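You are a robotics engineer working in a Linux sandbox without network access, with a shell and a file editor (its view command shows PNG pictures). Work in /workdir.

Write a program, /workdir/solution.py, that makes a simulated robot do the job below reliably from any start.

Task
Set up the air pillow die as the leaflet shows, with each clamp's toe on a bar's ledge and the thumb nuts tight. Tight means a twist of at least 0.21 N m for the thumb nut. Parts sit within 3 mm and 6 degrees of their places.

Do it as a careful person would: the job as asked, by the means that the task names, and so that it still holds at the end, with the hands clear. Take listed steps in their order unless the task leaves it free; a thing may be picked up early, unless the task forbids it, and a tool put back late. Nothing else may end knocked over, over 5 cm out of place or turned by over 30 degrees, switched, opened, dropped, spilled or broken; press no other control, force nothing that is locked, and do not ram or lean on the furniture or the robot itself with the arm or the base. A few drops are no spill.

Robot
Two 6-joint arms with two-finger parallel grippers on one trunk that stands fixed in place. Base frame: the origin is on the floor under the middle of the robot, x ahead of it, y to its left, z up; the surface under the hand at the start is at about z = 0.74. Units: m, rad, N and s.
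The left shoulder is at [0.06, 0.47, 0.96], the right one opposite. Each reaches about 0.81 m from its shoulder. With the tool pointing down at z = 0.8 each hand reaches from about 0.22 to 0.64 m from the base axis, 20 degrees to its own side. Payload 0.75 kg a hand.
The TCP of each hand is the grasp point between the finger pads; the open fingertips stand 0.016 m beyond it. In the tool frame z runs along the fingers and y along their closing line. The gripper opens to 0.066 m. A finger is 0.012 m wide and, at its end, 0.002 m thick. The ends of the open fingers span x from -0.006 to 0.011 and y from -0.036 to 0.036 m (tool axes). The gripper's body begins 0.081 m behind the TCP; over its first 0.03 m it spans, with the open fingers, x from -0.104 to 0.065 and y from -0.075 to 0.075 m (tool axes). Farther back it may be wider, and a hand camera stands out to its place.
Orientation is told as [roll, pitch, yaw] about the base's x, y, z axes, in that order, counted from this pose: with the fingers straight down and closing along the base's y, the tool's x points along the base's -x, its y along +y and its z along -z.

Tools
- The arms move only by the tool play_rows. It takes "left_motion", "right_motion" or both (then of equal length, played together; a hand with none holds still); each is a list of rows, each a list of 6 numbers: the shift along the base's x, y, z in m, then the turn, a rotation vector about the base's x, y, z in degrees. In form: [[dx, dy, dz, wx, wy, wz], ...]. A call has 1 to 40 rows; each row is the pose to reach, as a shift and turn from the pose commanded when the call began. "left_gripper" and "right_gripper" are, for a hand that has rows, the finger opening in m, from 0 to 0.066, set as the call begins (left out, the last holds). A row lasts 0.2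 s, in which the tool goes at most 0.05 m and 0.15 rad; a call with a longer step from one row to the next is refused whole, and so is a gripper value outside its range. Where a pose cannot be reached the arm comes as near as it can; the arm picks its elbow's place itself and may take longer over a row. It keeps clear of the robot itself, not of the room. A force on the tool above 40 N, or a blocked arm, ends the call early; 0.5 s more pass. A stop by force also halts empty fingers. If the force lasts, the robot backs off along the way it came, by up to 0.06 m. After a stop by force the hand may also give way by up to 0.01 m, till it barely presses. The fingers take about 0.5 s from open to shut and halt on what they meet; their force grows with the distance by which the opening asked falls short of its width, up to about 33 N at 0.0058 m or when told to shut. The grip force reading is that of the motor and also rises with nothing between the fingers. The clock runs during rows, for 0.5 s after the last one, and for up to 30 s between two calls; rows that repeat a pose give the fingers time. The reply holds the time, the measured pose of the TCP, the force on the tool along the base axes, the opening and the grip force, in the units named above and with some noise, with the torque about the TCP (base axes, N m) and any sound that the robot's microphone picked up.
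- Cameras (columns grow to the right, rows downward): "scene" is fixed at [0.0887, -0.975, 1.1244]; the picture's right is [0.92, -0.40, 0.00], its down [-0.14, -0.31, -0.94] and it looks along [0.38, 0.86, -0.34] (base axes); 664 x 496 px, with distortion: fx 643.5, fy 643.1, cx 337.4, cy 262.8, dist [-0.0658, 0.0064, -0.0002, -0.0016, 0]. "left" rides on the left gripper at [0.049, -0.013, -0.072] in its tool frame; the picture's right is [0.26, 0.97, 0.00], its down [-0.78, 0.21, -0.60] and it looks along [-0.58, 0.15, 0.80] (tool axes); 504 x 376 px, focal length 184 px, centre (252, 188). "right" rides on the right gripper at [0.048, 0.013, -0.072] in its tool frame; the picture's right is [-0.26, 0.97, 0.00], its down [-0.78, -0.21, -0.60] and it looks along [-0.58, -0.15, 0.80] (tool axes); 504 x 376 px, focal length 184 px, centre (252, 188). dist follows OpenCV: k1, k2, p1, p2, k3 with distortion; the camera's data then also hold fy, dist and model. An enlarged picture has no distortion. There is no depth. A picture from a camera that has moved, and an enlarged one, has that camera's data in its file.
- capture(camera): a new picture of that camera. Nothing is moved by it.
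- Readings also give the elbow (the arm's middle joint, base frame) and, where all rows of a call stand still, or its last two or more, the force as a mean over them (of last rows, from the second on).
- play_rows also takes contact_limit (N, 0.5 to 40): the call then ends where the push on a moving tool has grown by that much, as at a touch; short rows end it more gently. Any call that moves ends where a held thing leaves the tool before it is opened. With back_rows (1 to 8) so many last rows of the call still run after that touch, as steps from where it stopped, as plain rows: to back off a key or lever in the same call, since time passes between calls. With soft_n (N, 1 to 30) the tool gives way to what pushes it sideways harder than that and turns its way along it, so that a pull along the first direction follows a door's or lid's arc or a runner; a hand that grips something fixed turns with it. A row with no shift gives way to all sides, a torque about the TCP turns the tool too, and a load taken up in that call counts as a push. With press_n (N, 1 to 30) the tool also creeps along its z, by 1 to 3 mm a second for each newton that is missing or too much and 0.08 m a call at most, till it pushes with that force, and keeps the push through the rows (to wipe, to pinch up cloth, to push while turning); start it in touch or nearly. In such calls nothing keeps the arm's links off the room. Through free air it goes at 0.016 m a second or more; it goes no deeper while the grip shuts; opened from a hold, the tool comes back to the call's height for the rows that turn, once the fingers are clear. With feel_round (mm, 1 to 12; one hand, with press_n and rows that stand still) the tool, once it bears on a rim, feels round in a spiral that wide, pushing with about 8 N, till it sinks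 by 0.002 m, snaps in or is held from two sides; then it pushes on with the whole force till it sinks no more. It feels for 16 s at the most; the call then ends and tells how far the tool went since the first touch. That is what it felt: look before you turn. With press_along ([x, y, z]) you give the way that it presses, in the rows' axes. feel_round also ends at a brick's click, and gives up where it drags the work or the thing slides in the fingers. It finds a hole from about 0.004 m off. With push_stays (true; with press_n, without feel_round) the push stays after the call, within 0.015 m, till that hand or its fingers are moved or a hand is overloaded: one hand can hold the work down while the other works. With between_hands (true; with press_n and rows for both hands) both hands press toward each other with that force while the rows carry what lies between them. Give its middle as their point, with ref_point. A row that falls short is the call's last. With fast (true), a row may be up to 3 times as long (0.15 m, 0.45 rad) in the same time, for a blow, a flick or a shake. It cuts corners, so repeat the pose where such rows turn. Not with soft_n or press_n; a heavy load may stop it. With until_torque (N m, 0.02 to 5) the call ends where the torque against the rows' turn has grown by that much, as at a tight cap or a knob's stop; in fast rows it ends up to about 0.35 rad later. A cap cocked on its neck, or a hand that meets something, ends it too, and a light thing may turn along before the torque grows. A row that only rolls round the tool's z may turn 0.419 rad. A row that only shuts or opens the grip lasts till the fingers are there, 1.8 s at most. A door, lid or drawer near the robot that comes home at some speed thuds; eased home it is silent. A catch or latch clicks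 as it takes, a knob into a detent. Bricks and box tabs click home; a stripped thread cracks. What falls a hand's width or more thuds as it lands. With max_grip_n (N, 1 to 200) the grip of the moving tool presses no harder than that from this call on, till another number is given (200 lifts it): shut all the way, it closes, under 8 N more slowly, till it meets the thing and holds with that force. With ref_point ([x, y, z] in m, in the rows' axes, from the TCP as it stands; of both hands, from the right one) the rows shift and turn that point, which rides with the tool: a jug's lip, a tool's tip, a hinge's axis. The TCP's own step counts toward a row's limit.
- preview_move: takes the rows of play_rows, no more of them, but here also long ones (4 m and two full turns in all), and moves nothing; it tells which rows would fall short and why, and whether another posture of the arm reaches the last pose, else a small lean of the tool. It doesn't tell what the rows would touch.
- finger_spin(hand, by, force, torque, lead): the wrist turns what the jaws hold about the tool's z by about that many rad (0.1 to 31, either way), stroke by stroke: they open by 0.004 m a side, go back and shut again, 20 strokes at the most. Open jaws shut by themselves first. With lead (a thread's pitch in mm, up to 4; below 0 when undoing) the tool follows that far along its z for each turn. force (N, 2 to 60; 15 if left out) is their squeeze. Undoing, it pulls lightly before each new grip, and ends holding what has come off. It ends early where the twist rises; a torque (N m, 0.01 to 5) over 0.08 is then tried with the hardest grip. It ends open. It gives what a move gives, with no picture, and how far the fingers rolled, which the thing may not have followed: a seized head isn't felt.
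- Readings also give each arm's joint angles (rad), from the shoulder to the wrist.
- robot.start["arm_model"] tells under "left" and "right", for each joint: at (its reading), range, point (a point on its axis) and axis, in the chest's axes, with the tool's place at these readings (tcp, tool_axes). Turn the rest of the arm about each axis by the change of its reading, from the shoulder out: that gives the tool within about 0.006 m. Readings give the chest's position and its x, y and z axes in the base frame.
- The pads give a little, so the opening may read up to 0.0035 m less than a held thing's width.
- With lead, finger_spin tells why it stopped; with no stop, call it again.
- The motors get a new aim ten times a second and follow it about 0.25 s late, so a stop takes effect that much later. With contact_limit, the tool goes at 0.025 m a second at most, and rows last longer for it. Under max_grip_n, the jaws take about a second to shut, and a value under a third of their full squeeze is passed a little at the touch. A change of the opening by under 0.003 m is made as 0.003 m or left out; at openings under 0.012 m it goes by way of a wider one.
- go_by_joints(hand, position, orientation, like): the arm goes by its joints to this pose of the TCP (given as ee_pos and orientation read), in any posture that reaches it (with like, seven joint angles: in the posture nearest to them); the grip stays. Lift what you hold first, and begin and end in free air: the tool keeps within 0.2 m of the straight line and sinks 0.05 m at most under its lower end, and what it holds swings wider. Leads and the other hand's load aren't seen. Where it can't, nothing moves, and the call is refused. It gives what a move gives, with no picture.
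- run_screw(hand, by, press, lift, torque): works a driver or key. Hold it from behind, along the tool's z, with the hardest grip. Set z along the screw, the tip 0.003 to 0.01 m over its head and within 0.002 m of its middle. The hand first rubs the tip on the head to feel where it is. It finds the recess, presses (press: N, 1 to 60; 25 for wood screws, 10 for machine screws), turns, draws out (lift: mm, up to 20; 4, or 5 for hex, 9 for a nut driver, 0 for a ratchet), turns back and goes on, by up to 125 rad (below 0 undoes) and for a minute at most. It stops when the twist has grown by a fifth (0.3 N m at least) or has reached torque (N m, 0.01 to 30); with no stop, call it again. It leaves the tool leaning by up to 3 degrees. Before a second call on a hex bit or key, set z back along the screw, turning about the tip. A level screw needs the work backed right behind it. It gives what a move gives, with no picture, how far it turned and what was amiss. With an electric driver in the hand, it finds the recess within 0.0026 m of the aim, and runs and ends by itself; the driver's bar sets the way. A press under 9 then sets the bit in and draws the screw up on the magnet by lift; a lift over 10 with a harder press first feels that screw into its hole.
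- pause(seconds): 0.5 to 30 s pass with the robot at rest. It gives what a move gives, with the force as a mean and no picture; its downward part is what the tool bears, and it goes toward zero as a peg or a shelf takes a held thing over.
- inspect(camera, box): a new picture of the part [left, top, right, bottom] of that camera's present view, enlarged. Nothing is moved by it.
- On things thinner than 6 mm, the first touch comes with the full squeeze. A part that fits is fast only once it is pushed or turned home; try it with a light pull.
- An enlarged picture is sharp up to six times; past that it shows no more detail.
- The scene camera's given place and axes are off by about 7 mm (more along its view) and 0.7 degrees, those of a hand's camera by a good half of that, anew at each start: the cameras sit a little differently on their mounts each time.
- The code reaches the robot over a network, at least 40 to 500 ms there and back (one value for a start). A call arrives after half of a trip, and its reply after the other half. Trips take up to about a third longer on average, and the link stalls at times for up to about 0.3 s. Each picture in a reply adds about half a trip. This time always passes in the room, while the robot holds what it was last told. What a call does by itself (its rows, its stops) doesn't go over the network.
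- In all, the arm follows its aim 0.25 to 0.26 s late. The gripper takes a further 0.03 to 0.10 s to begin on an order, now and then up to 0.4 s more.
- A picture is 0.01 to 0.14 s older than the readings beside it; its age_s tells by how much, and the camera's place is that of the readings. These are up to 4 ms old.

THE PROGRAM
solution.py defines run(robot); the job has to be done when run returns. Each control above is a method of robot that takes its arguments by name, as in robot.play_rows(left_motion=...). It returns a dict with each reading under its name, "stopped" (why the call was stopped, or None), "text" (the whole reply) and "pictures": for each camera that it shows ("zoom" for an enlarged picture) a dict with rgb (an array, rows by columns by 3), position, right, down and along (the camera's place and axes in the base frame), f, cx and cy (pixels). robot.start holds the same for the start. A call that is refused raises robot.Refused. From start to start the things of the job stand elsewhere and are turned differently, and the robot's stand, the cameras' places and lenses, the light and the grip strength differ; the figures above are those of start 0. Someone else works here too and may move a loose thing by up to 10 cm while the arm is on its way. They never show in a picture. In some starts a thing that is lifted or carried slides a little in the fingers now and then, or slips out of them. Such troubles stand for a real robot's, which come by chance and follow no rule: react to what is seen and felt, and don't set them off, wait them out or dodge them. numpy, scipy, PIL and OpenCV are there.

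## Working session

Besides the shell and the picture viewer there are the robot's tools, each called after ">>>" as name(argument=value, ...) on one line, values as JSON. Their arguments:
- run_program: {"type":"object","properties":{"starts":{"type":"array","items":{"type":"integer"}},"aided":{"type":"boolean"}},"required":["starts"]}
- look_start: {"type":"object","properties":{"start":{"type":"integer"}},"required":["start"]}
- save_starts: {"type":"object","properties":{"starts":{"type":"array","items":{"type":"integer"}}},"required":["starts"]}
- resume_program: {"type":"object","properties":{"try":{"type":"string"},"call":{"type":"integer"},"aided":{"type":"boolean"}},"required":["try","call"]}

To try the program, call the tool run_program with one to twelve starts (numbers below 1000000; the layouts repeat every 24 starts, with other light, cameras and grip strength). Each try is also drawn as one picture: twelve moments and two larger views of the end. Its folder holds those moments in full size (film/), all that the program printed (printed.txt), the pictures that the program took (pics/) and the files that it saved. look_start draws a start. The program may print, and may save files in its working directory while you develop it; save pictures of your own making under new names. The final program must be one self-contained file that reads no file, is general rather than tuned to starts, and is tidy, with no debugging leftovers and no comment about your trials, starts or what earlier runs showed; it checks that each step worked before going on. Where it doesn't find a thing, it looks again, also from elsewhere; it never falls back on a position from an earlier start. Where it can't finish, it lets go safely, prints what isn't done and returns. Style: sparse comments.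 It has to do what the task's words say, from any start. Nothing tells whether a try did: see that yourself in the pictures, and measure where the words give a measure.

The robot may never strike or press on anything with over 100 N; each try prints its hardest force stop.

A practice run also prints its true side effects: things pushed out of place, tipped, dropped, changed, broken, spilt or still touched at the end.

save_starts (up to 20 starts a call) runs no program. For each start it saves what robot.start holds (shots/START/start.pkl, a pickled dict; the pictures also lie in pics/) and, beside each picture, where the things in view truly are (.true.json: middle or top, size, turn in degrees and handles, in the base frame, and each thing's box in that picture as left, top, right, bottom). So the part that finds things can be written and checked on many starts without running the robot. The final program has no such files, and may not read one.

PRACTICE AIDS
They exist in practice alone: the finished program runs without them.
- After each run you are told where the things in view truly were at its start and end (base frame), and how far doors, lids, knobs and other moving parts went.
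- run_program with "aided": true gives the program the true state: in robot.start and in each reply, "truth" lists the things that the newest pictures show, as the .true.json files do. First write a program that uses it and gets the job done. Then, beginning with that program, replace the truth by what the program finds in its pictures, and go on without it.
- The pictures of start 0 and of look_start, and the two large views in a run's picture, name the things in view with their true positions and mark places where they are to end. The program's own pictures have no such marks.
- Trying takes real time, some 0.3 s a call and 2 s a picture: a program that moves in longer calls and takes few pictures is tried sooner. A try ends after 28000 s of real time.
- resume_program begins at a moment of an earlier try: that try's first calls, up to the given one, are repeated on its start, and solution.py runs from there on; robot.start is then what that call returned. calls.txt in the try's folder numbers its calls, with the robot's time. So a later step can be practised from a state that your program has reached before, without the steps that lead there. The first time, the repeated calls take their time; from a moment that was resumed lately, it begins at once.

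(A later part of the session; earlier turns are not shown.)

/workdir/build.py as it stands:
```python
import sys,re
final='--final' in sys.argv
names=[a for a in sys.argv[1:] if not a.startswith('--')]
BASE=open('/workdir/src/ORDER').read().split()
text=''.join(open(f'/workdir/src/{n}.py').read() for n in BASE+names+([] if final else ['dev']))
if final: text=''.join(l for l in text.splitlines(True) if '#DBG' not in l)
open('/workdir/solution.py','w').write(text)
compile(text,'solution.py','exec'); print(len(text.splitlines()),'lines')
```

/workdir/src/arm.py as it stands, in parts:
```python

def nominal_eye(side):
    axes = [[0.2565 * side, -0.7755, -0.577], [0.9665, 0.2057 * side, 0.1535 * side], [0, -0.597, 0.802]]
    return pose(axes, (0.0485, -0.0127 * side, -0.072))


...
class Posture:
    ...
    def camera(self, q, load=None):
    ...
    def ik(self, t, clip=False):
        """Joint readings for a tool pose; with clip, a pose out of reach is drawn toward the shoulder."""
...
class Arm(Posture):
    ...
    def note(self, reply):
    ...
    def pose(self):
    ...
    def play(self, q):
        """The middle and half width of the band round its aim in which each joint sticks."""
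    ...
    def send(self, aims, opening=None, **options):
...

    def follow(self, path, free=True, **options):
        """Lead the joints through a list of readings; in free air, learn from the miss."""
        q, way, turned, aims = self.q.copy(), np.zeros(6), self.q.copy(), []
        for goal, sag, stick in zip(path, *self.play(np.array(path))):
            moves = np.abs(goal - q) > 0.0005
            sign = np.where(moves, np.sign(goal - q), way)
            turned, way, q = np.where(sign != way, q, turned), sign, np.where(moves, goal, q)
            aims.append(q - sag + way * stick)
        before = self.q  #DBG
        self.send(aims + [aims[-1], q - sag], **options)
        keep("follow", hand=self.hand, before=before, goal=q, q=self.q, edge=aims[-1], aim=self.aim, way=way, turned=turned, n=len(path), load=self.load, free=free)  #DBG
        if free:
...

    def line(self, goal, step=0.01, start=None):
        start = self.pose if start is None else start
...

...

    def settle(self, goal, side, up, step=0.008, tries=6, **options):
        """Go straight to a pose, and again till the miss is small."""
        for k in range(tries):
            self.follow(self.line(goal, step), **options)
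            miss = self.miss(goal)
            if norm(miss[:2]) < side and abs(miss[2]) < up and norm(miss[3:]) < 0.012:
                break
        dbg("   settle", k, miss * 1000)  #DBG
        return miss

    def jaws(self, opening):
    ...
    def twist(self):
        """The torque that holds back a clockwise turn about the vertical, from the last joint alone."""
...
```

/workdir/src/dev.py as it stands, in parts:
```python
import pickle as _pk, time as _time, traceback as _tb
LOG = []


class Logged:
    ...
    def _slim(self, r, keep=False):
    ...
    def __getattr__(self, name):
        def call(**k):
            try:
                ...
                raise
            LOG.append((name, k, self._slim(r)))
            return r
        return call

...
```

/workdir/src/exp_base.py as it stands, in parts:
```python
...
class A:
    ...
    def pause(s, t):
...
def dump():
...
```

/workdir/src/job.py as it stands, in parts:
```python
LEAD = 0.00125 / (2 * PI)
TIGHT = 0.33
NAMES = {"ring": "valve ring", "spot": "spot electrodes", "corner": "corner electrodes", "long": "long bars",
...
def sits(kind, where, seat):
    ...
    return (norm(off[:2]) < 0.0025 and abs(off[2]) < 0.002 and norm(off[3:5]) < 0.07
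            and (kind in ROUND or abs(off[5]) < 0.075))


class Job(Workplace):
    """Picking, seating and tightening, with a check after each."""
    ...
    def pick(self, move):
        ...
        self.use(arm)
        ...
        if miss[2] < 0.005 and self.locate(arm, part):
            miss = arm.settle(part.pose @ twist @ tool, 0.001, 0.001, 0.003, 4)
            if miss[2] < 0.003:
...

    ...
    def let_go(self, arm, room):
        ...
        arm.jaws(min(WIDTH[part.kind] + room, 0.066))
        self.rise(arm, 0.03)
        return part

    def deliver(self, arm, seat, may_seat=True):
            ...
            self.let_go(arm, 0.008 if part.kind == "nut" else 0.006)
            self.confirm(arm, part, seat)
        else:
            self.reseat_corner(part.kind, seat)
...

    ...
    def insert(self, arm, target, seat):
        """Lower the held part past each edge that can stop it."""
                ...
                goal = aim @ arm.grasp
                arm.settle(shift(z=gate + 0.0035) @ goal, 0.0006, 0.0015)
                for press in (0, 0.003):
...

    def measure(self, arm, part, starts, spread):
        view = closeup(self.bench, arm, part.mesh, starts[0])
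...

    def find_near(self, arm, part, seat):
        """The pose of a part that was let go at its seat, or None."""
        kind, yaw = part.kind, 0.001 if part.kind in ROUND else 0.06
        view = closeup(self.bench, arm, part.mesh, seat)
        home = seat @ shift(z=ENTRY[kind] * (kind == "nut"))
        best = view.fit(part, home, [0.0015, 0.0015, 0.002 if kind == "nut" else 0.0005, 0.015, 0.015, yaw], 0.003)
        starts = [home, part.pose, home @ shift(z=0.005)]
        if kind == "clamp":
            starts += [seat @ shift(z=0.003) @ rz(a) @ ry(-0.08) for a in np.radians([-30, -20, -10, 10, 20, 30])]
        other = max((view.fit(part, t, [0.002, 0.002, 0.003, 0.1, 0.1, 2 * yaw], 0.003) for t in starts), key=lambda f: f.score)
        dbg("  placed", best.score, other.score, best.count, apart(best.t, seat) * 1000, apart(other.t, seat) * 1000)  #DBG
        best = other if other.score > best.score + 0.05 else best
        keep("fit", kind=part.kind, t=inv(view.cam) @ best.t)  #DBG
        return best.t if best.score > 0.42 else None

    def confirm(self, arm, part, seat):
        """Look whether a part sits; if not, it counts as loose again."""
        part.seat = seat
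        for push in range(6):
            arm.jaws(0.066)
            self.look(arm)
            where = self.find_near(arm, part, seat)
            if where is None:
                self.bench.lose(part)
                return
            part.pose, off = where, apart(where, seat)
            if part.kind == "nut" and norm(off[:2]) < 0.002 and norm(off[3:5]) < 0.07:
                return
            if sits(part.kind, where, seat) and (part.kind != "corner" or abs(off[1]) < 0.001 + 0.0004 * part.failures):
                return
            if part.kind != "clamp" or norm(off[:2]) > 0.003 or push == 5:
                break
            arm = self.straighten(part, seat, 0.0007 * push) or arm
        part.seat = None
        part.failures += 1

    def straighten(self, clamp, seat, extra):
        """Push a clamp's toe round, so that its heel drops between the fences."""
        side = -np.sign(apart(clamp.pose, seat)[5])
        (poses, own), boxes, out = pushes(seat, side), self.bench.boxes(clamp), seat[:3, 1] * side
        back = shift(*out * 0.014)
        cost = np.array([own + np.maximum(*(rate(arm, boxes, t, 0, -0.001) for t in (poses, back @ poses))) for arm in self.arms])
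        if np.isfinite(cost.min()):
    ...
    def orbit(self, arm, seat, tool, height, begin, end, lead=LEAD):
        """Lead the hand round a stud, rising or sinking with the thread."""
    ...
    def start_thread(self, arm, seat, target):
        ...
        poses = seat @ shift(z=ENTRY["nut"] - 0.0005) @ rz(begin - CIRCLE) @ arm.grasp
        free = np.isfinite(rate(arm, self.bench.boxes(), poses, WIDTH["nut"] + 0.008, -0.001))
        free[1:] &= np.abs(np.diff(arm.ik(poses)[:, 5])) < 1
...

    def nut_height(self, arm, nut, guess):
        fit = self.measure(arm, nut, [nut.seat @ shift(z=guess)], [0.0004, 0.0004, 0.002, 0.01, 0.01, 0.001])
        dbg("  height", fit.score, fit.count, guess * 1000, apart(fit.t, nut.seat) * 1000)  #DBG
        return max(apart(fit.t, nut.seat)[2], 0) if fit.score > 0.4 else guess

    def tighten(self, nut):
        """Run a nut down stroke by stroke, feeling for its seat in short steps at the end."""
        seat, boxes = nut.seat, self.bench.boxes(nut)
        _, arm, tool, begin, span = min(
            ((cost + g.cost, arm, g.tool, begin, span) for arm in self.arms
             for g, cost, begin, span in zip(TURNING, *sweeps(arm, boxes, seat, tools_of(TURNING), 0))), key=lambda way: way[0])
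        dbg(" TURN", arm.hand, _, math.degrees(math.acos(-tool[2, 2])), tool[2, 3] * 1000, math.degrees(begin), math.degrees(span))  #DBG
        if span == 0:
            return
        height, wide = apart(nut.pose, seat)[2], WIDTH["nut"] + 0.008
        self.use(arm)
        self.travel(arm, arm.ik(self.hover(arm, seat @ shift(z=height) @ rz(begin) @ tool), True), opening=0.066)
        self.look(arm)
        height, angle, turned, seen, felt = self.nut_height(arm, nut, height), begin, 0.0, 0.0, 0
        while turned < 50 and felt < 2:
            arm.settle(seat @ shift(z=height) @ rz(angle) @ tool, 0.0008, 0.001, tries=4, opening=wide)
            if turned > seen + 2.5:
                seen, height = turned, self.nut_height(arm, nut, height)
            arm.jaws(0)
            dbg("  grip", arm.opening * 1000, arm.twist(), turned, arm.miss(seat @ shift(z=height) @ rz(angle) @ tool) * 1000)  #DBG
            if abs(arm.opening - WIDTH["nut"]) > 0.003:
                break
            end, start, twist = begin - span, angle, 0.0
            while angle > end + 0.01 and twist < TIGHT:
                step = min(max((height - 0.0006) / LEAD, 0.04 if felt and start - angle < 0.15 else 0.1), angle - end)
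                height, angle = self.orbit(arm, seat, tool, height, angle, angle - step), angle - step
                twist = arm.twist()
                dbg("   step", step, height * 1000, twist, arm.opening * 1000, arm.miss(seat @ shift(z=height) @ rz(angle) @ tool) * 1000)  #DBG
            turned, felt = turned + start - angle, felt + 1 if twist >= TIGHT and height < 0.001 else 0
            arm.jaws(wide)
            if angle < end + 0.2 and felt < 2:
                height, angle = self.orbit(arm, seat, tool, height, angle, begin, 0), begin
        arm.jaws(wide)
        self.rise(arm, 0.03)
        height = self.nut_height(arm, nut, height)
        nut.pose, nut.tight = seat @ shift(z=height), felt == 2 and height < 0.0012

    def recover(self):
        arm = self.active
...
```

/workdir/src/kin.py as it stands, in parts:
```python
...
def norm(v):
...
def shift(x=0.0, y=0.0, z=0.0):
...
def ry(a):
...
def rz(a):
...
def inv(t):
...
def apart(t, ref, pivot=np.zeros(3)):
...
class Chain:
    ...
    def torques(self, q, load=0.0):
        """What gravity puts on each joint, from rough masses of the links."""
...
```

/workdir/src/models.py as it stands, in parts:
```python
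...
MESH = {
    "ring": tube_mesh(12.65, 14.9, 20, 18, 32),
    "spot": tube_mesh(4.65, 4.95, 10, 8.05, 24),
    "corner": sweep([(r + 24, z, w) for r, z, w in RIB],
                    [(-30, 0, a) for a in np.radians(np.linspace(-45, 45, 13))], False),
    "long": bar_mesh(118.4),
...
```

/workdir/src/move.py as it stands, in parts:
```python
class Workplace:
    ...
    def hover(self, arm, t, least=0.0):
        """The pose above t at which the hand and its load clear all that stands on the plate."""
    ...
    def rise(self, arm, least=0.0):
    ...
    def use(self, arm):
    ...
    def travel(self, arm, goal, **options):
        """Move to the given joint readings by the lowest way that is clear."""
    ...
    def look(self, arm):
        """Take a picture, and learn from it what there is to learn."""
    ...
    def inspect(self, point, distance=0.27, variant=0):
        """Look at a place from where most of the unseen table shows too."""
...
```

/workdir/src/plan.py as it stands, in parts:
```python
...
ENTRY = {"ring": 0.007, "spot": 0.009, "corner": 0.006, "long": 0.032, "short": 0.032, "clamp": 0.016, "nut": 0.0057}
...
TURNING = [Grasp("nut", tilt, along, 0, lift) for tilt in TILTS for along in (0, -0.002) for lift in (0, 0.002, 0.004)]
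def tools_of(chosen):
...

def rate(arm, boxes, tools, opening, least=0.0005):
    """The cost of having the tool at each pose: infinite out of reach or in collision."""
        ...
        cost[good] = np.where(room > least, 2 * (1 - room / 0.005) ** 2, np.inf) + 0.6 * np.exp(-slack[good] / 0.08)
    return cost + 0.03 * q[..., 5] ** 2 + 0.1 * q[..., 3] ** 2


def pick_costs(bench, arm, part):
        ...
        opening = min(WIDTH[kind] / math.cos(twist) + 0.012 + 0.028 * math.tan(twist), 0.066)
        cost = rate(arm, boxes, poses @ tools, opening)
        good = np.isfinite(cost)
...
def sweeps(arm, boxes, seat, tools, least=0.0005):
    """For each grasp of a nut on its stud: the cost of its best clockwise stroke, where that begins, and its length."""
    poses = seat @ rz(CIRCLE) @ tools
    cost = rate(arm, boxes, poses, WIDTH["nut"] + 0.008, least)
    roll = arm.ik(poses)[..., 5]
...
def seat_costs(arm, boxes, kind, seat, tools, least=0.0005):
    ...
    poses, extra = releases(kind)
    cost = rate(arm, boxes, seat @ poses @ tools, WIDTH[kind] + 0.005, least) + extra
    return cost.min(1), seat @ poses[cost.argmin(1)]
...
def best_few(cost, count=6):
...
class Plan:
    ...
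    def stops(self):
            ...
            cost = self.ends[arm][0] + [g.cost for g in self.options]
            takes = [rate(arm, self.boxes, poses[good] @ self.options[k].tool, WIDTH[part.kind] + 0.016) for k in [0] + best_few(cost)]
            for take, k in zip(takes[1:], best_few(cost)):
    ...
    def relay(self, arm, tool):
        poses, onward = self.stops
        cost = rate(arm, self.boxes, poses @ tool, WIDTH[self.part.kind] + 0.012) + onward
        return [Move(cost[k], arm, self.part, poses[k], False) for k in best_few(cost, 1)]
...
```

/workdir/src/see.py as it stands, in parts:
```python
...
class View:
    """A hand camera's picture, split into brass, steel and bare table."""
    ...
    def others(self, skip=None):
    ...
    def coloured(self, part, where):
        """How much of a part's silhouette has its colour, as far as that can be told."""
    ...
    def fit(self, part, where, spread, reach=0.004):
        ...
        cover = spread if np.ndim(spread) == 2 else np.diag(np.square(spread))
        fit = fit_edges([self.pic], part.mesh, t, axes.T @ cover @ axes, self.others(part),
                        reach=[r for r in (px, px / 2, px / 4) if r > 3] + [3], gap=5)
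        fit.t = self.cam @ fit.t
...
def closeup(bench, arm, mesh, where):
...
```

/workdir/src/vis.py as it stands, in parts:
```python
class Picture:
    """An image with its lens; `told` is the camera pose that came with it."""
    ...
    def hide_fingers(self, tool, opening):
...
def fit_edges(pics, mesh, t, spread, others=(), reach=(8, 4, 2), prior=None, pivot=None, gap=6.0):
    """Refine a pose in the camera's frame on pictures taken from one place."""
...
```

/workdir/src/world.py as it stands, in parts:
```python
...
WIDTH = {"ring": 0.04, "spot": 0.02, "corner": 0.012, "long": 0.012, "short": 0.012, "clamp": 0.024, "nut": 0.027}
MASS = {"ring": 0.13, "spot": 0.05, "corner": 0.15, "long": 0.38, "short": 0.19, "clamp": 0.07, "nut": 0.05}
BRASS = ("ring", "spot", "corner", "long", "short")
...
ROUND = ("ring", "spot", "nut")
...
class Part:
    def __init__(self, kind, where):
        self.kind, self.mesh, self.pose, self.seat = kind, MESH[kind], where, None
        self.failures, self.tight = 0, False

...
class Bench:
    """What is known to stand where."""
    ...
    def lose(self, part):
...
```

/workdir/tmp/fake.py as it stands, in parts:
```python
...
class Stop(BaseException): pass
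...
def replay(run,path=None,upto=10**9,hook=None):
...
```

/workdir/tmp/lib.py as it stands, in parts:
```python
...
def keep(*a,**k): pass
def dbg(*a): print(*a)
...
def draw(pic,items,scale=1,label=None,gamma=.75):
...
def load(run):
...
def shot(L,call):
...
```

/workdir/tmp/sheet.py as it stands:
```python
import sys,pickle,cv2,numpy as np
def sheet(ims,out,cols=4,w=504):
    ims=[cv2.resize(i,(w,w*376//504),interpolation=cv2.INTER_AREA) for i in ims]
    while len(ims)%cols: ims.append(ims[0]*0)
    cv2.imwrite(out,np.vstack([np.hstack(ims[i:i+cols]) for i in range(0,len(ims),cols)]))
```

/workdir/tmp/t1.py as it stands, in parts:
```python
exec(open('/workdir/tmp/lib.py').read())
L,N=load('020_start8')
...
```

```bash
cd /workdir; cat tmp/edit.py; python - <<'E'
import sys; sys.path.insert(0,'tmp')
def sub(f,a,b,n=1):
    s=open(f'src/{f}.py').read(); assert s.count(a)==n,(f,a,s.count(a)); open(f'src/{f}.py','w').write(s.replace(a,b))
s=open('src/arm.py').read()
i=s.index('    def follow('); j=s.index('    def line(')
s=s[:i]+'''    def strained(self, q):
        return self.chain.torques(q, self.load)[1] > HEAVY

    def follow(self, path, free=True, **options):
        """Lead the joints through a list of readings; in free air, learn from the miss."""
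        q, way, turned, aims = self.q.copy(), np.zeros(6), self.q.copy(), []
        before = self.q  #DBG
        for a, b in zip([self.q, *path], path):
            for goal in np.linspace(a, b, 2 + self.strained(a) * int(max(a[1] - b[1], 0) / 0.012))[1:]:
                (sag, stick), moves = self.play(goal), np.abs(goal - q) > 0.0005
                sign = np.where(moves, np.sign(goal - q), way)
                turned, way, q = np.where(sign != way, q, turned), sign, np.where(moves, goal, q)
                aims.append(q - sag + way * stick)
                if way[1] < 0 and self.strained(q):
                    self.send(aims, **options)
                    self.await_shoulder(q[1])
                    aims, free = aims[-1:], False
        self.send(aims + [aims[-1], q - sag], **options)
        keep("follow", hand=self.hand, before=before, goal=q, q=self.q, edge=aims[-1], aim=self.aim, way=way, turned=turned, n=len(path), load=self.load, free=free)  #DBG
        if free:
            for j in np.flatnonzero((q - turned) * way > 0.003):
                self.bias[int(way[j] < 0), j] += 0.25 * np.clip(self.q[j] - q[j], -0.008, 0.008)

    def await_shoulder(self, angle):
        """At the end of its strength the shoulder only creeps upward."""
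        for _ in range(10):
            if self.q[1] < angle + 0.002:
                break
            self.note(self.robot.pause(seconds=min(500 * (self.q[1] - angle), 4)))
        if _ > 0: dbg("   haul", _, (self.q[1] - angle) * 1000, self.chain.torques(self.q, self.load)[1], self.reply["time_s"])  #DBG

'''+s[j:]
open('src/arm.py','w').write(s)
sub('arm','''def nominal_eye(side):''','''HEAVY = 11.6


def nominal_eye(side):''')
s=open('src/arm.py').read(); open('src/arm.py','w').write(s[1:])
sub('arm','''    def settle(self, goal, side, up, step=0.008, tries=6, **options):
        """Go straight to a pose, and again till the miss is small."""
        for k in range(tries):
            self.follow(self.line(goal, step), **options)
            miss = self.miss(goal)
            if norm(miss[:2]) < side and abs(miss[2]) < up and norm(miss[3:]) < 0.012:
''','''    def settle(self, goal, side, up, step=0.008, tries=12, **options):
        """Go straight to a pose, and again till the miss is small."""
        for k in range(tries):
            self.follow(self.line(goal, step), **options)
            miss = self.miss(goal)
            if max(norm(miss[:2]) / side, abs(miss[2]) / up, norm(miss[3:]) / 0.012) < 1 + k / 10:
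''')
# planner
sub('plan','def rate(arm, boxes, tools, opening, least=0.0005):','def rate(arm, boxes, tools, opening, load=0.0, least=0.0005):')
sub('plan','''    return cost + 0.03 * q[..., 5] ** 2 + 0.1 * q[..., 3] ** 2
''','''        bend, strain = q[good][:, 2] - arm.chain.bend, arm.chain.torques(q[good], load)[:, 1] - HEAVY
        cost[good] += 0.25 / (bend ** 2 + 0.04) + 3 * np.maximum(strain + 0.2, 0) ** 2
    return cost + 0.03 * q[..., 5] ** 2 + 0.1 * q[..., 3] ** 2
''')
sub('plan','cost = rate(arm, boxes, poses @ tools, opening)','cost = rate(arm, boxes, poses @ tools, opening, MASS[kind])')
sub('plan','WIDTH["nut"] + 0.008, least)','WIDTH["nut"] + 0.008, least=least)')
sub('plan','WIDTH[kind] + 0.005, least)','WIDTH[kind] + 0.005, MASS[kind], least)')
sub('plan','''            takes = [rate(arm, self.boxes, poses[good] @ self.options[k].tool, WIDTH[part.kind] + 0.016) for k in [0] + best_few(cost)]''','''            takes = [rate(arm, self.boxes, poses[good] @ self.options[k].tool, WIDTH[part.kind] + 0.016, MASS[part.kind])
                     for k in [0] + best_few(cost)]''')
sub('plan','WIDTH[self.part.kind] + 0.012) + onward','WIDTH[self.part.kind] + 0.012, MASS[self.part.kind]) + onward')
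sub('job','rate(arm, boxes, t, 0, -0.001)','rate(arm, boxes, t, 0, least=-0.001)')
sub('job','WIDTH["nut"] + 0.008, -0.001))','WIDTH["nut"] + 0.008, least=-0.001))')
sub('see','''        fit = fit_edges([self.pic], part.mesh, t, axes.T @ cover @ axes, self.others(part),
''','''        others = self.others(part) + [(MESH["slab"], inv(self.cam) @ shift(z=-0.0012))]
        fit = fit_edges([self.pic], part.mesh, t, axes.T @ cover @ axes, others,
''')
E
cat > tmp/t2.py <<'E'
exec(open('/workdir/tmp/lib.py').read())
from fake import *
import io,contextlib
# refit seated parts with the new code, using the state of the old run
run=sys.argv[1]; got=[]
def hook(m):
    f0=m.Job.find_near
    def f1(self,arm,part,seat):
        r=f0(self,arm,part,seat)
        if part.kind in ('long','short','corner'): got.append((len(m.LOG)-1,part.kind,arm.camera(arm.q),arm.tool,arm.opening,seat,part.pose.copy(),[(p.kind,p.pose.copy()) for p in self.bench.parts if p is not part]))
        if len(got)>=int(sys.argv[2]): raise Stop('enough')
        return r
    m.Job.find_near=f1
with contextlib.redirect_stdout(io.StringIO()): replay(run,hook=hook)
pickle.dump(got,open(f'tmp/seated_{run}.pkl','wb'))
E
python tmp/t2.py 020_start1 11 & python tmp/t2.py 020_start8 8; wait; ls tmp/seated*
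```

```text
s=open('/workdir/tmp/study.py').read()
s=s.replace("X=.42+round((-base[0,3]-.42)/.05)*.05; Y=round(-base[1,3]/.05)*.05","X,Y=PL[S]")
s=s.replace("PL={(.42,.1):[],}","PL=[(.47,-.05),(.42,.1),(.52,0),(.52,-.05),(.42,-.1),(.52,.05),(.52,.1),(.47,-.05),(.47,.05),(.57,.05),(.47,0),(.42,.1),(.52,-.05),(.52,0),(.47,-.1),(.47,0),(.47,.05),(.57,-.05),(.42,-.1),(.42,.05),(.52,0),(.47,.05),(.52,-.05),(.42,.1)]")
s=s.replace("bench.leaflet=leaf","bench.leaflet=shift(*on_ray(base,leaf))@rz(heading(leaf))").replace("def world(S):","def on_ray(base,leaf): return leaf[0,3],leaf[1,3],TABLE\ndef world(S):")
open('/workdir/tmp/study.py','w').write(s)
tmp/seated_020_start1.pkl
tmp/seated_020_start8.pkl
```

```bash
cd /workdir; cat > tmp/t3.py <<'E'
exec(open('/workdir/tmp/lib.py').read())
exec(open('/workdir/src/job.py').read())
ims=[]
for run in sys.argv[1:]:
    L,N=load(run)
    for c,kind,cam,tool,op,seat,pp,parts in pickle.load(open(f'tmp/seated_{run}.pkl','rb')):
        pic=Picture(shot(L,c)); pic.hide_fingers(tool,op)
        class A: held=None; q=0; camera=staticmethod(lambda q:cam); picture=staticmethod(lambda b:pic)
        b=Bench(np.eye(4)); b.parts=[Part(k,p) for k,p in parts]; part=Part(kind,pp)
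        v=View(b,A)
        best=v.fit(part,seat,[0.0015,0.0015,0.0005,0.015,0.015,.06],.003)
        other=max((v.fit(part,t,[0.002,0.002,0.003,.1,.1,.12],.003) for t in (seat,pp,seat@shift(z=.005))),key=lambda f:f.score)
        print(run,c,kind,'%.2f %.2f'%(best.score,other.score),best.count,apart(best.t,seat)*1000,apart(other.t,seat)*1000)
        if kind!='corner': ims.append(draw(pic,[(part.mesh,inv(cam)@other.t)],1,c))
sheet(ims,'tmp/a.png',cols=4,w=480)
E
python tmp/t3.py 020_start1 020_start8
```

```text
020_start1 172 corner 0.64 0.64 269 [-0.33  0.45  0.58  2.79 -1.09 -0.72] [-0.36  0.52  0.73  3.73 -0.56 -0.97]
020_start1 201 corner 0.83 0.83 348 [ 0.6   0.18  0.37  0.04  0.24 -1.14] [ 0.6   0.17  0.44 -0.03  0.47 -1.18]
020_start1 224 corner 0.77 0.78 274 [-0.11  0.34  0.4  -1.22 -0.26 22.18] [-0.11  0.3   0.52 -0.75  0.12 22.56]
020_start1 248 corner 0.65 0.65 262 [ 0.43  0.28  0.04  0.68  3.65 -0.72] [ 0.43  0.27  0.06  0.79  3.66 -0.73]
020_start1 276 long 0.66 0.70 282 [  1.72   1.03   0.25   4.79 -32.61  -0.92] [  1.33  -1.34   2.11   7.97 -29.61  -0.85]
020_start1 309 long 0.67 0.68 279 [  1.69  -0.51   0.1    7.23 -29.52   1.33] [  1.25  -0.78   2.22  11.44 -26.62   1.56]
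020_start1 338 long 0.66 0.66 329 [-0.4  -0.52  0.12 -2.69 -2.75 -0.32] [-0.41  0.97 -0.06 -4.33 -3.62  0.03]
020_start1 364 short 0.66 0.60 264 [ 0.21  0.72  0.1   1.64 -2.74  0.37] [  1.19   1.02   2.05   1.29 -46.36   0.04]
020_start1 393 short 0.42 0.47 308 [ 0.89 -0.61  0.35  5.04 -1.97 -2.21] [  1.73  -1.01   2.97   3.62 -16.11  -0.31]
020_start8 174 corner 0.62 0.63 273 [-0.01  0.69  0.08  4.15  1.49 -1.43] [-0.02  0.71  0.12  4.49  1.73 -1.36]
020_start8 223 corner 0.71 0.71 251 [ 0.05 -0.39  0.15  0.32 -4.93 -0.13] [ 0.02 -0.37  0.13  0.33 -4.18  0.06]
020_start8 249 corner 0.73 0.74 278 [-0.63 -0.4   0.76  2.11 -2.13 -0.07] [-0.64 -0.47  1.01  2.44 -1.4   0.62]
020_start8 274 corner 0.70 0.70 271 [-0.1  -0.44  0.08  1.13  2.32  0.71] [-0.1  -0.47  0.16  1.03  2.73  1.12]
020_start8 308 long 0.76 0.77 324 [-0.44  0.62  0.   -1.78 -4.53  0.23] [-0.42  0.6  -0.05 -3.33 -5.25  0.4 ]
020_start8 333 long 0.80 0.81 282 [-0.43  0.34  0.01  2.68 -2.86 -1.18] [-0.39  0.32 -0.17  1.96 -3.52 -1.5 ]
020_start8 364 long 0.54 0.55 329 [ 0.47  0.05  0.06 -1.21 -9.16 -4.16] [ 0.39  0.36  1.76  5.26 -1.81 -4.39]
020_start8 391 short 0.74 0.73 255 [-0.53 -1.17  0.28 -2.42 -6.09 -0.57] [-0.56 -1.24  0.38 -4.75 -5.45 -0.77]
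```

View /workdir/tmp/a.png

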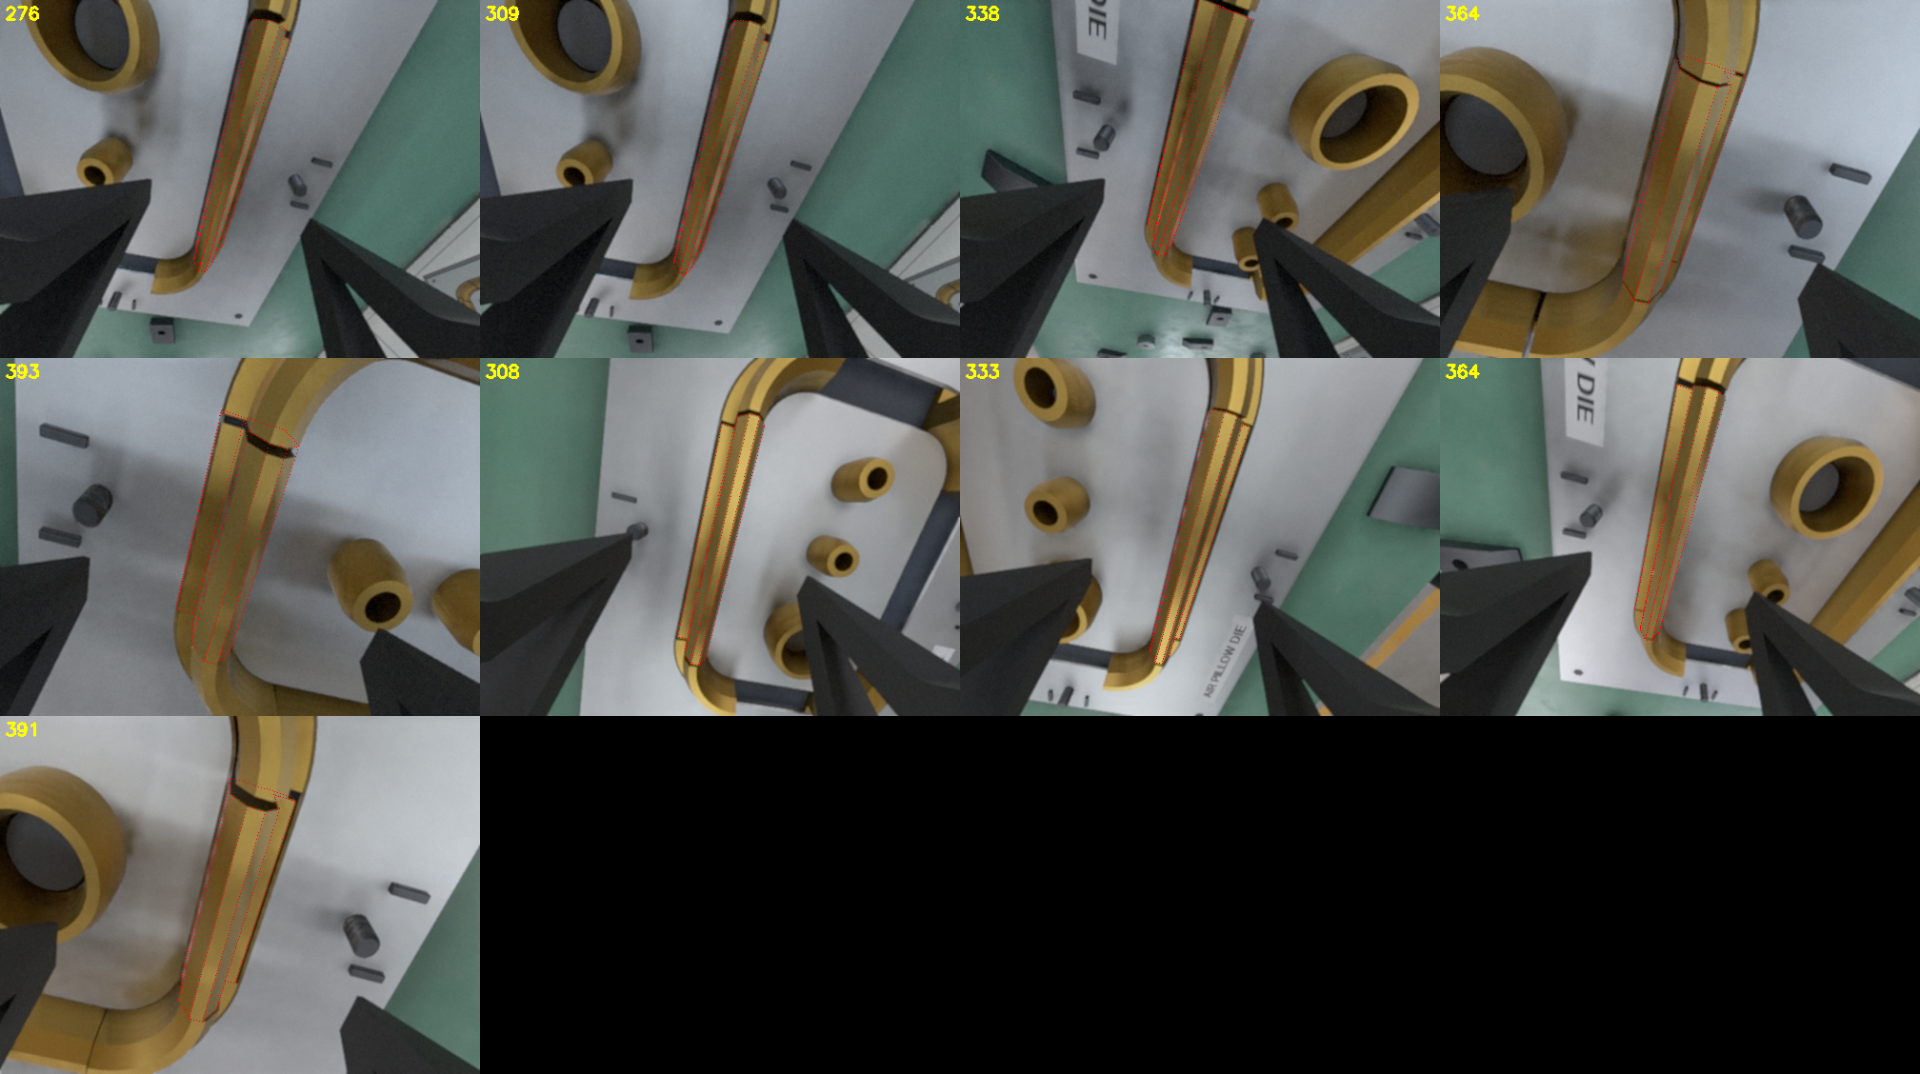

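```bash
cd /workdir; cat > tmp/ed.py <<'E'
def sub(f,a,b,n=1):
    s=open(f'/workdir/src/{f}.py').read(); assert s.count(a)==n,(f,a,s.count(a)); open(f'/workdir/src/{f}.py','w').write(s.replace(a,b))
def cut(f,a,b,new):
    s=open(f'/workdir/src/{f}.py').read(); assert s.count(a)==1,(a,s.count(a)); i=s.index(a); j=s.index(b,i+1) if b else len(s)
    open(f'/workdir/src/{f}.py','w').write(s[:i]+new+s[j:])
E
python - <<'E'
exec(open('tmp/ed.py').read())
cut('job','    def measure(','    def straighten(','''    def find_near(self, arm, part, seat):
        """The pose of a part that was let go at its seat, or None."""
        kind, yaw = part.kind, 0.001 if part.kind in ROUND else 0.06
        arm.jaws(0.066)
        self.look(arm)
        view = closeup(self.bench, arm, part.mesh, seat)
        home = seat @ shift(z=ENTRY[kind] * (kind == "nut"))
        best = view.fit(part, home, [0.0015, 0.0015, 0.002 if kind == "nut" else 0.0005, 0.015, 0.015, yaw], 0.003)
        starts = [home, part.pose, home @ shift(z=0.005)]
        if kind == "clamp":
            starts += [seat @ rz(a) for a in (-0.1, 0.1)]
            starts += [seat @ shift(z=0.003) @ rz(a) @ ry(-0.08) for a in np.radians([-30, -20, -10, 10, 20, 30])]
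        other = max((view.fit(part, t, [0.002, 0.002, 0.003, 0.1, 0.1, 2 * yaw], 0.003) for t in starts), key=lambda f: f.score)
        dbg("  placed", best.score, other.score, best.count, apart(best.t, seat) * 1000, apart(other.t, seat) * 1000, view.coloured(part, best.t))  #DBG
        if other.score > best.score + (0.13 if kind in BRASS else 0.05):
            best = other
        keep("fit", kind=part.kind, t=inv(view.cam) @ best.t)  #DBG
        if best.score > 0.42 or kind in BRASS and best.score > 0.3 and view.coloured(part, best.t) > 0.7:
            return best.t

    def confirm(self, part, seat):
        """Look whether a part sits, and push a clamp straight; tells None if the part is not there."""
        for attempt in range(7):
            where = self.find_near(self.active, part, seat)
            if where is None and self.inspect(seat[:3, 3], 0.16, attempt):
                where = self.find_near(self.active, part, seat)
            if where is None:
                return None
            part.pose, off = where, apart(where, seat)
            if part.kind == "nut":
                return norm(off[:2]) < 0.002 and norm(off[3:5]) < 0.07
            if part.kind == "corner" and abs(off[1]) > 0.001 + 0.0004 * part.failures:
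                return False
            if sits(part.kind, where, seat) and (part.kind != "clamp" or abs(off[5]) < 0.05 + 0.007 * attempt):
                return True
            if part.kind != "clamp" or norm(off[:2]) > 0.003 or attempt == 6 or not self.straighten(part, seat, 0.0007 * attempt):
                return sits(part.kind, where, seat)

''')
sub('job','abs(off[5]) < 0.075','abs(off[5]) < 0.09')
sub('job','''            self.confirm(arm, part, seat)
''','''            part.seat = seat
            sitting = self.confirm(part, seat)
            if not sitting:
                part.seat, part.failures = None, part.failures + 1
            if sitting is None:
                self.bench.lose(part)
''')
sub('job','''            self.rise(arm, 0.03)
            return arm
''','''            self.rise(arm, 0.03)
        return np.isfinite(cost.min())
''')
cut('job','    def nut_height(','    def recover(','''    def nut_height(self, arm, nut, guess):
        view = closeup(self.bench, arm, nut.mesh, nut.seat @ shift(z=guess))
        fit = max((view.fit(nut, nut.seat @ shift(z=z), [0.0004, 0.0004, 0.002, 0.01, 0.01, 0.001], 0.002)
                   for z in (guess, 0, 0.003, 0.006)), key=lambda f: f.score)
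        keep("fit", kind="nut", t=inv(view.cam) @ fit.t)  #DBG
        dbg("  height", fit.score, fit.count, guess * 1000, apart(fit.t, nut.seat) * 1000)  #DBG
        height = max(apart(fit.t, nut.seat)[2], 0) if fit.score > 0.4 else guess
        nut.pose = nut.seat @ shift(z=height)
        return height

    def tighten(self, nut):
        """Run a nut down, see that its clamp is still straight, and turn on till the twist is felt."""
        seat, boxes = nut.seat, self.bench.boxes(nut)
        _, arm, tool, begin, span = min(
            ((cost + g.cost, arm, g.tool, begin, span) for arm in self.arms
             for g, cost, begin, span in zip(TURNING, *sweeps(arm, boxes, seat, tools_of(TURNING), 0))), key=lambda way: way[0])
        dbg(" TURN", arm.hand, _, math.degrees(math.acos(-tool[2, 2])), tool[2, 3] * 1000, math.degrees(begin), math.degrees(span), arm.ik(seat @ rz(begin) @ tool)[2], arm.reply["time_s"])  #DBG
        if span == 0:
            return
        height, wide, end = apart(nut.pose, seat)[2], WIDTH["nut"] + 0.008, begin - span
        enough, floor = 0.25 / -tool[2, 2] ** 3, -1 if nut.low else 0.0012
        self.use(arm)
        self.travel(arm, arm.ik(self.hover(arm, seat @ shift(z=height) @ rz(begin) @ tool), True), opening=0.066)
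        self.look(arm)
        height, turned, seen = self.nut_height(arm, nut, height), 0.0, 0.0
        while turned < 30 and nut.felt < enough and height > floor:
            if turned:
                self.orbit(arm, seat, tool, height + 0.003, end, begin, 0)
            arm.settle(seat @ shift(z=height + 0.0003) @ rz(begin) @ tool, 0.001, 0.0012, opening=wide)
            if turned > seen + (2.5 if height > 0.001 else 1):
                seen, height = turned, self.nut_height(arm, nut, height)
            arm.jaws(0)
            dbg("  grip", arm.opening * 1000, arm.twist(), turned, arm.miss(seat @ shift(z=height) @ rz(begin) @ tool) * 1000)  #DBG
            if abs(arm.opening - WIDTH["nut"]) > 0.003:
                break
            angle = begin
            while angle > end + 0.01 and nut.felt < enough and height > floor:
                step = min(max((height - (0.0005 if nut.low else 0.0009)) / LEAD, 0.1), angle - end)
                height, angle, turned = self.orbit(arm, seat, tool, height, angle, angle - step), angle - step, turned + step
                nut.felt += max(arm.twist() - TIGHT, 0) * (height < 0.0007)
                dbg("   step", step, height * 1000, arm.twist(), arm.opening * 1000, arm.miss(seat @ shift(z=height) @ rz(angle) @ tool) * 1000)  #DBG
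            arm.jaws(wide)
        arm.jaws(wide)
        self.rise(arm, 0.03)
        height = self.nut_height(arm, nut, height)
        nut.tight, nut.felt = nut.felt >= enough and height < 0.0008, 0.0
        if not nut.low and height < 0.002:
            clamp = min((p for p in self.bench.parts if p.kind == "clamp"), key=lambda p: norm(p.centre - nut.centre))
            self.confirm(clamp, clamp.seat)
            nut.low = True

''')
sub('job','TIGHT = 0.33','TIGHT = 0.21')
sub('world','self.failures, self.tight = 0, False','self.failures, self.low, self.felt, self.tight = 0, False, 0.0, False')
sub('job','arm.settle(shift(z=gate + 0.0035) @ goal, 0.0006, 0.0015)','arm.settle(shift(z=gate + 0.004) @ goal, 0.0006, 0.0025, tries=8)')
sub('job','0.001, 0.001, 0.003, 4)','0.001, 0.001, 0.003, 8)')
sub('dev','''            LOG.append((name, k, self._slim(r)))
''','''            LOG.append((name, k, self._slim(r)))
            if r.get('time_s', 0) > CAP: raise TimeoutError
''')
sub('dev','LOG = []','LOG = []\nCAP = 3600')
E
python build.py job; (python tmp/study.py 0 2 5 9 > tmp/s1.txt & python tmp/study.py 17 22 13 6 > tmp/s2.txt; wait; cat tmp/s1.txt tmp/s2.txt)
```

```text
1902 lines
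0 (0.47, -0.05) 44s relays 4 long0 ~l(0,0|4.3) r(36,-10|2.9); long1 l(36,-10|4.2) TW-32
2 (0.52, 0) 31s relays 4 long0 l(43,20|10.9) rel z1 r[  0. -12.   0.]; clamp0 r(43,-3|8.2) rel z12 r[ 0.  0. 25.]; nut0 r(48,0|4.0) turn 6.6 r t48 sw40
5 (0.52, 0.05) 42s relays 8 corner1 ~l(18,0|3.7) r(31,0|1.5); corner2 l(40,-7|6.0) TW-52; corner3 ~l(-43,-7|10.2) TW-60 l(25,0|1.0); long0 l(43,20|6.8) rel z1 r[ 0. -9.  0.]; long1 l(43,-30|9.6) TW-60; clamp0 l(46,-9|5.0) rel z12 r[0. 0. 0.]; clamp3 ~r(40,-13|6.6) TW-32 r(18,-9|1.0); nut0 ~r(0,0|4.4) l(40,0|3.0) turn 4.4 l t40 sw54
9 (0.57, 0.05) 33s relays 11 ring0 ~r(40,0|4.1) l(25,0|0.9); corner1 ~l(0,0|4.0) r(40,-7|2.2); corner3 ~l(48,14|7.6) TW12 l(31,0|1.5); long0 l(36,30|14.5) rel z2 r[  0. -18.   0.]; long1 ~l(-40,30|8.7) l(-31,-10|1.8); short1 ~l(0,0|3.7) r(36,0|2.1); clamp0 ~r(10,-9|9.4) l(46,-3|7.8) rel z12 r[  0.   0. -25.]; clamp3 ~r(18,-9|4.2) r(36,-9|2.1); nut0 ~r(0,0|6.6) l(48,-2|5.0) turn 8.3 l t48 sw28
17 (0.57, -0.05) 20s relays 7 corner2 ~l(31,0|4.5) r(31,0|1.5); corner3 ~l(40,0|6.8) TW-42 r(0,0|0.8); long0 ~l(10,0|16.2) r(40,-20|14.3) rel z2 r[  0. -15.   0.]; long1 ~l(10,0|4.6) r(31,10|1.9); clamp0 r(46,-3|7.7) rel z12 r[ 0.  0. 25.]; nut0 r(48,-2|5.0) turn 8.2 r t48 sw28; nut1 ~r(25,0|3.9) l(25,0|1.7) turn 2.6 l t31 sw90
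22 (0.52, -0.05) 29s relays 5 long0 ~l(0,0|8.2) r(40,-20|6.8) rel z1 r[ 0. -9.  0.]; long1 l(43,-30|7.7) TW42; clamp0 r(36,-6|3.9) rel z7 r[6. 0. 0.]; nut0 r(40,0|2.9) turn 4.4 r t40 sw58
13 (0.52, 0) 30s relays 4 corner3 l(40,0|5.9) TW52; long0 l(43,20|10.9) rel z1 r[  0. -12.   0.]; clamp0 r(46,-3|7.2) rel z12 r[ 0.  0. 25.]; nut0 r(48,0|4.0) turn 6.6 r t48 sw40
6 (0.52, 0.1) 37s relays 7 corner1 ~l(10,0|3.9) r(40,-7|2.2); corner2 l(31,7|4.1) TW32; corner3 l(31,0|4.6) TW42; long0 l(-36,10|4.0) rel z1 r[ 0. -6.  0.]; short1 ~l(25,0|4.1) l(-31,0|1.7); clamp0 ~r(0,-9|3.3) l(31,-6|1.8); nut0 l(36,0|2.4) turn 3.3 l t36 sw70
```

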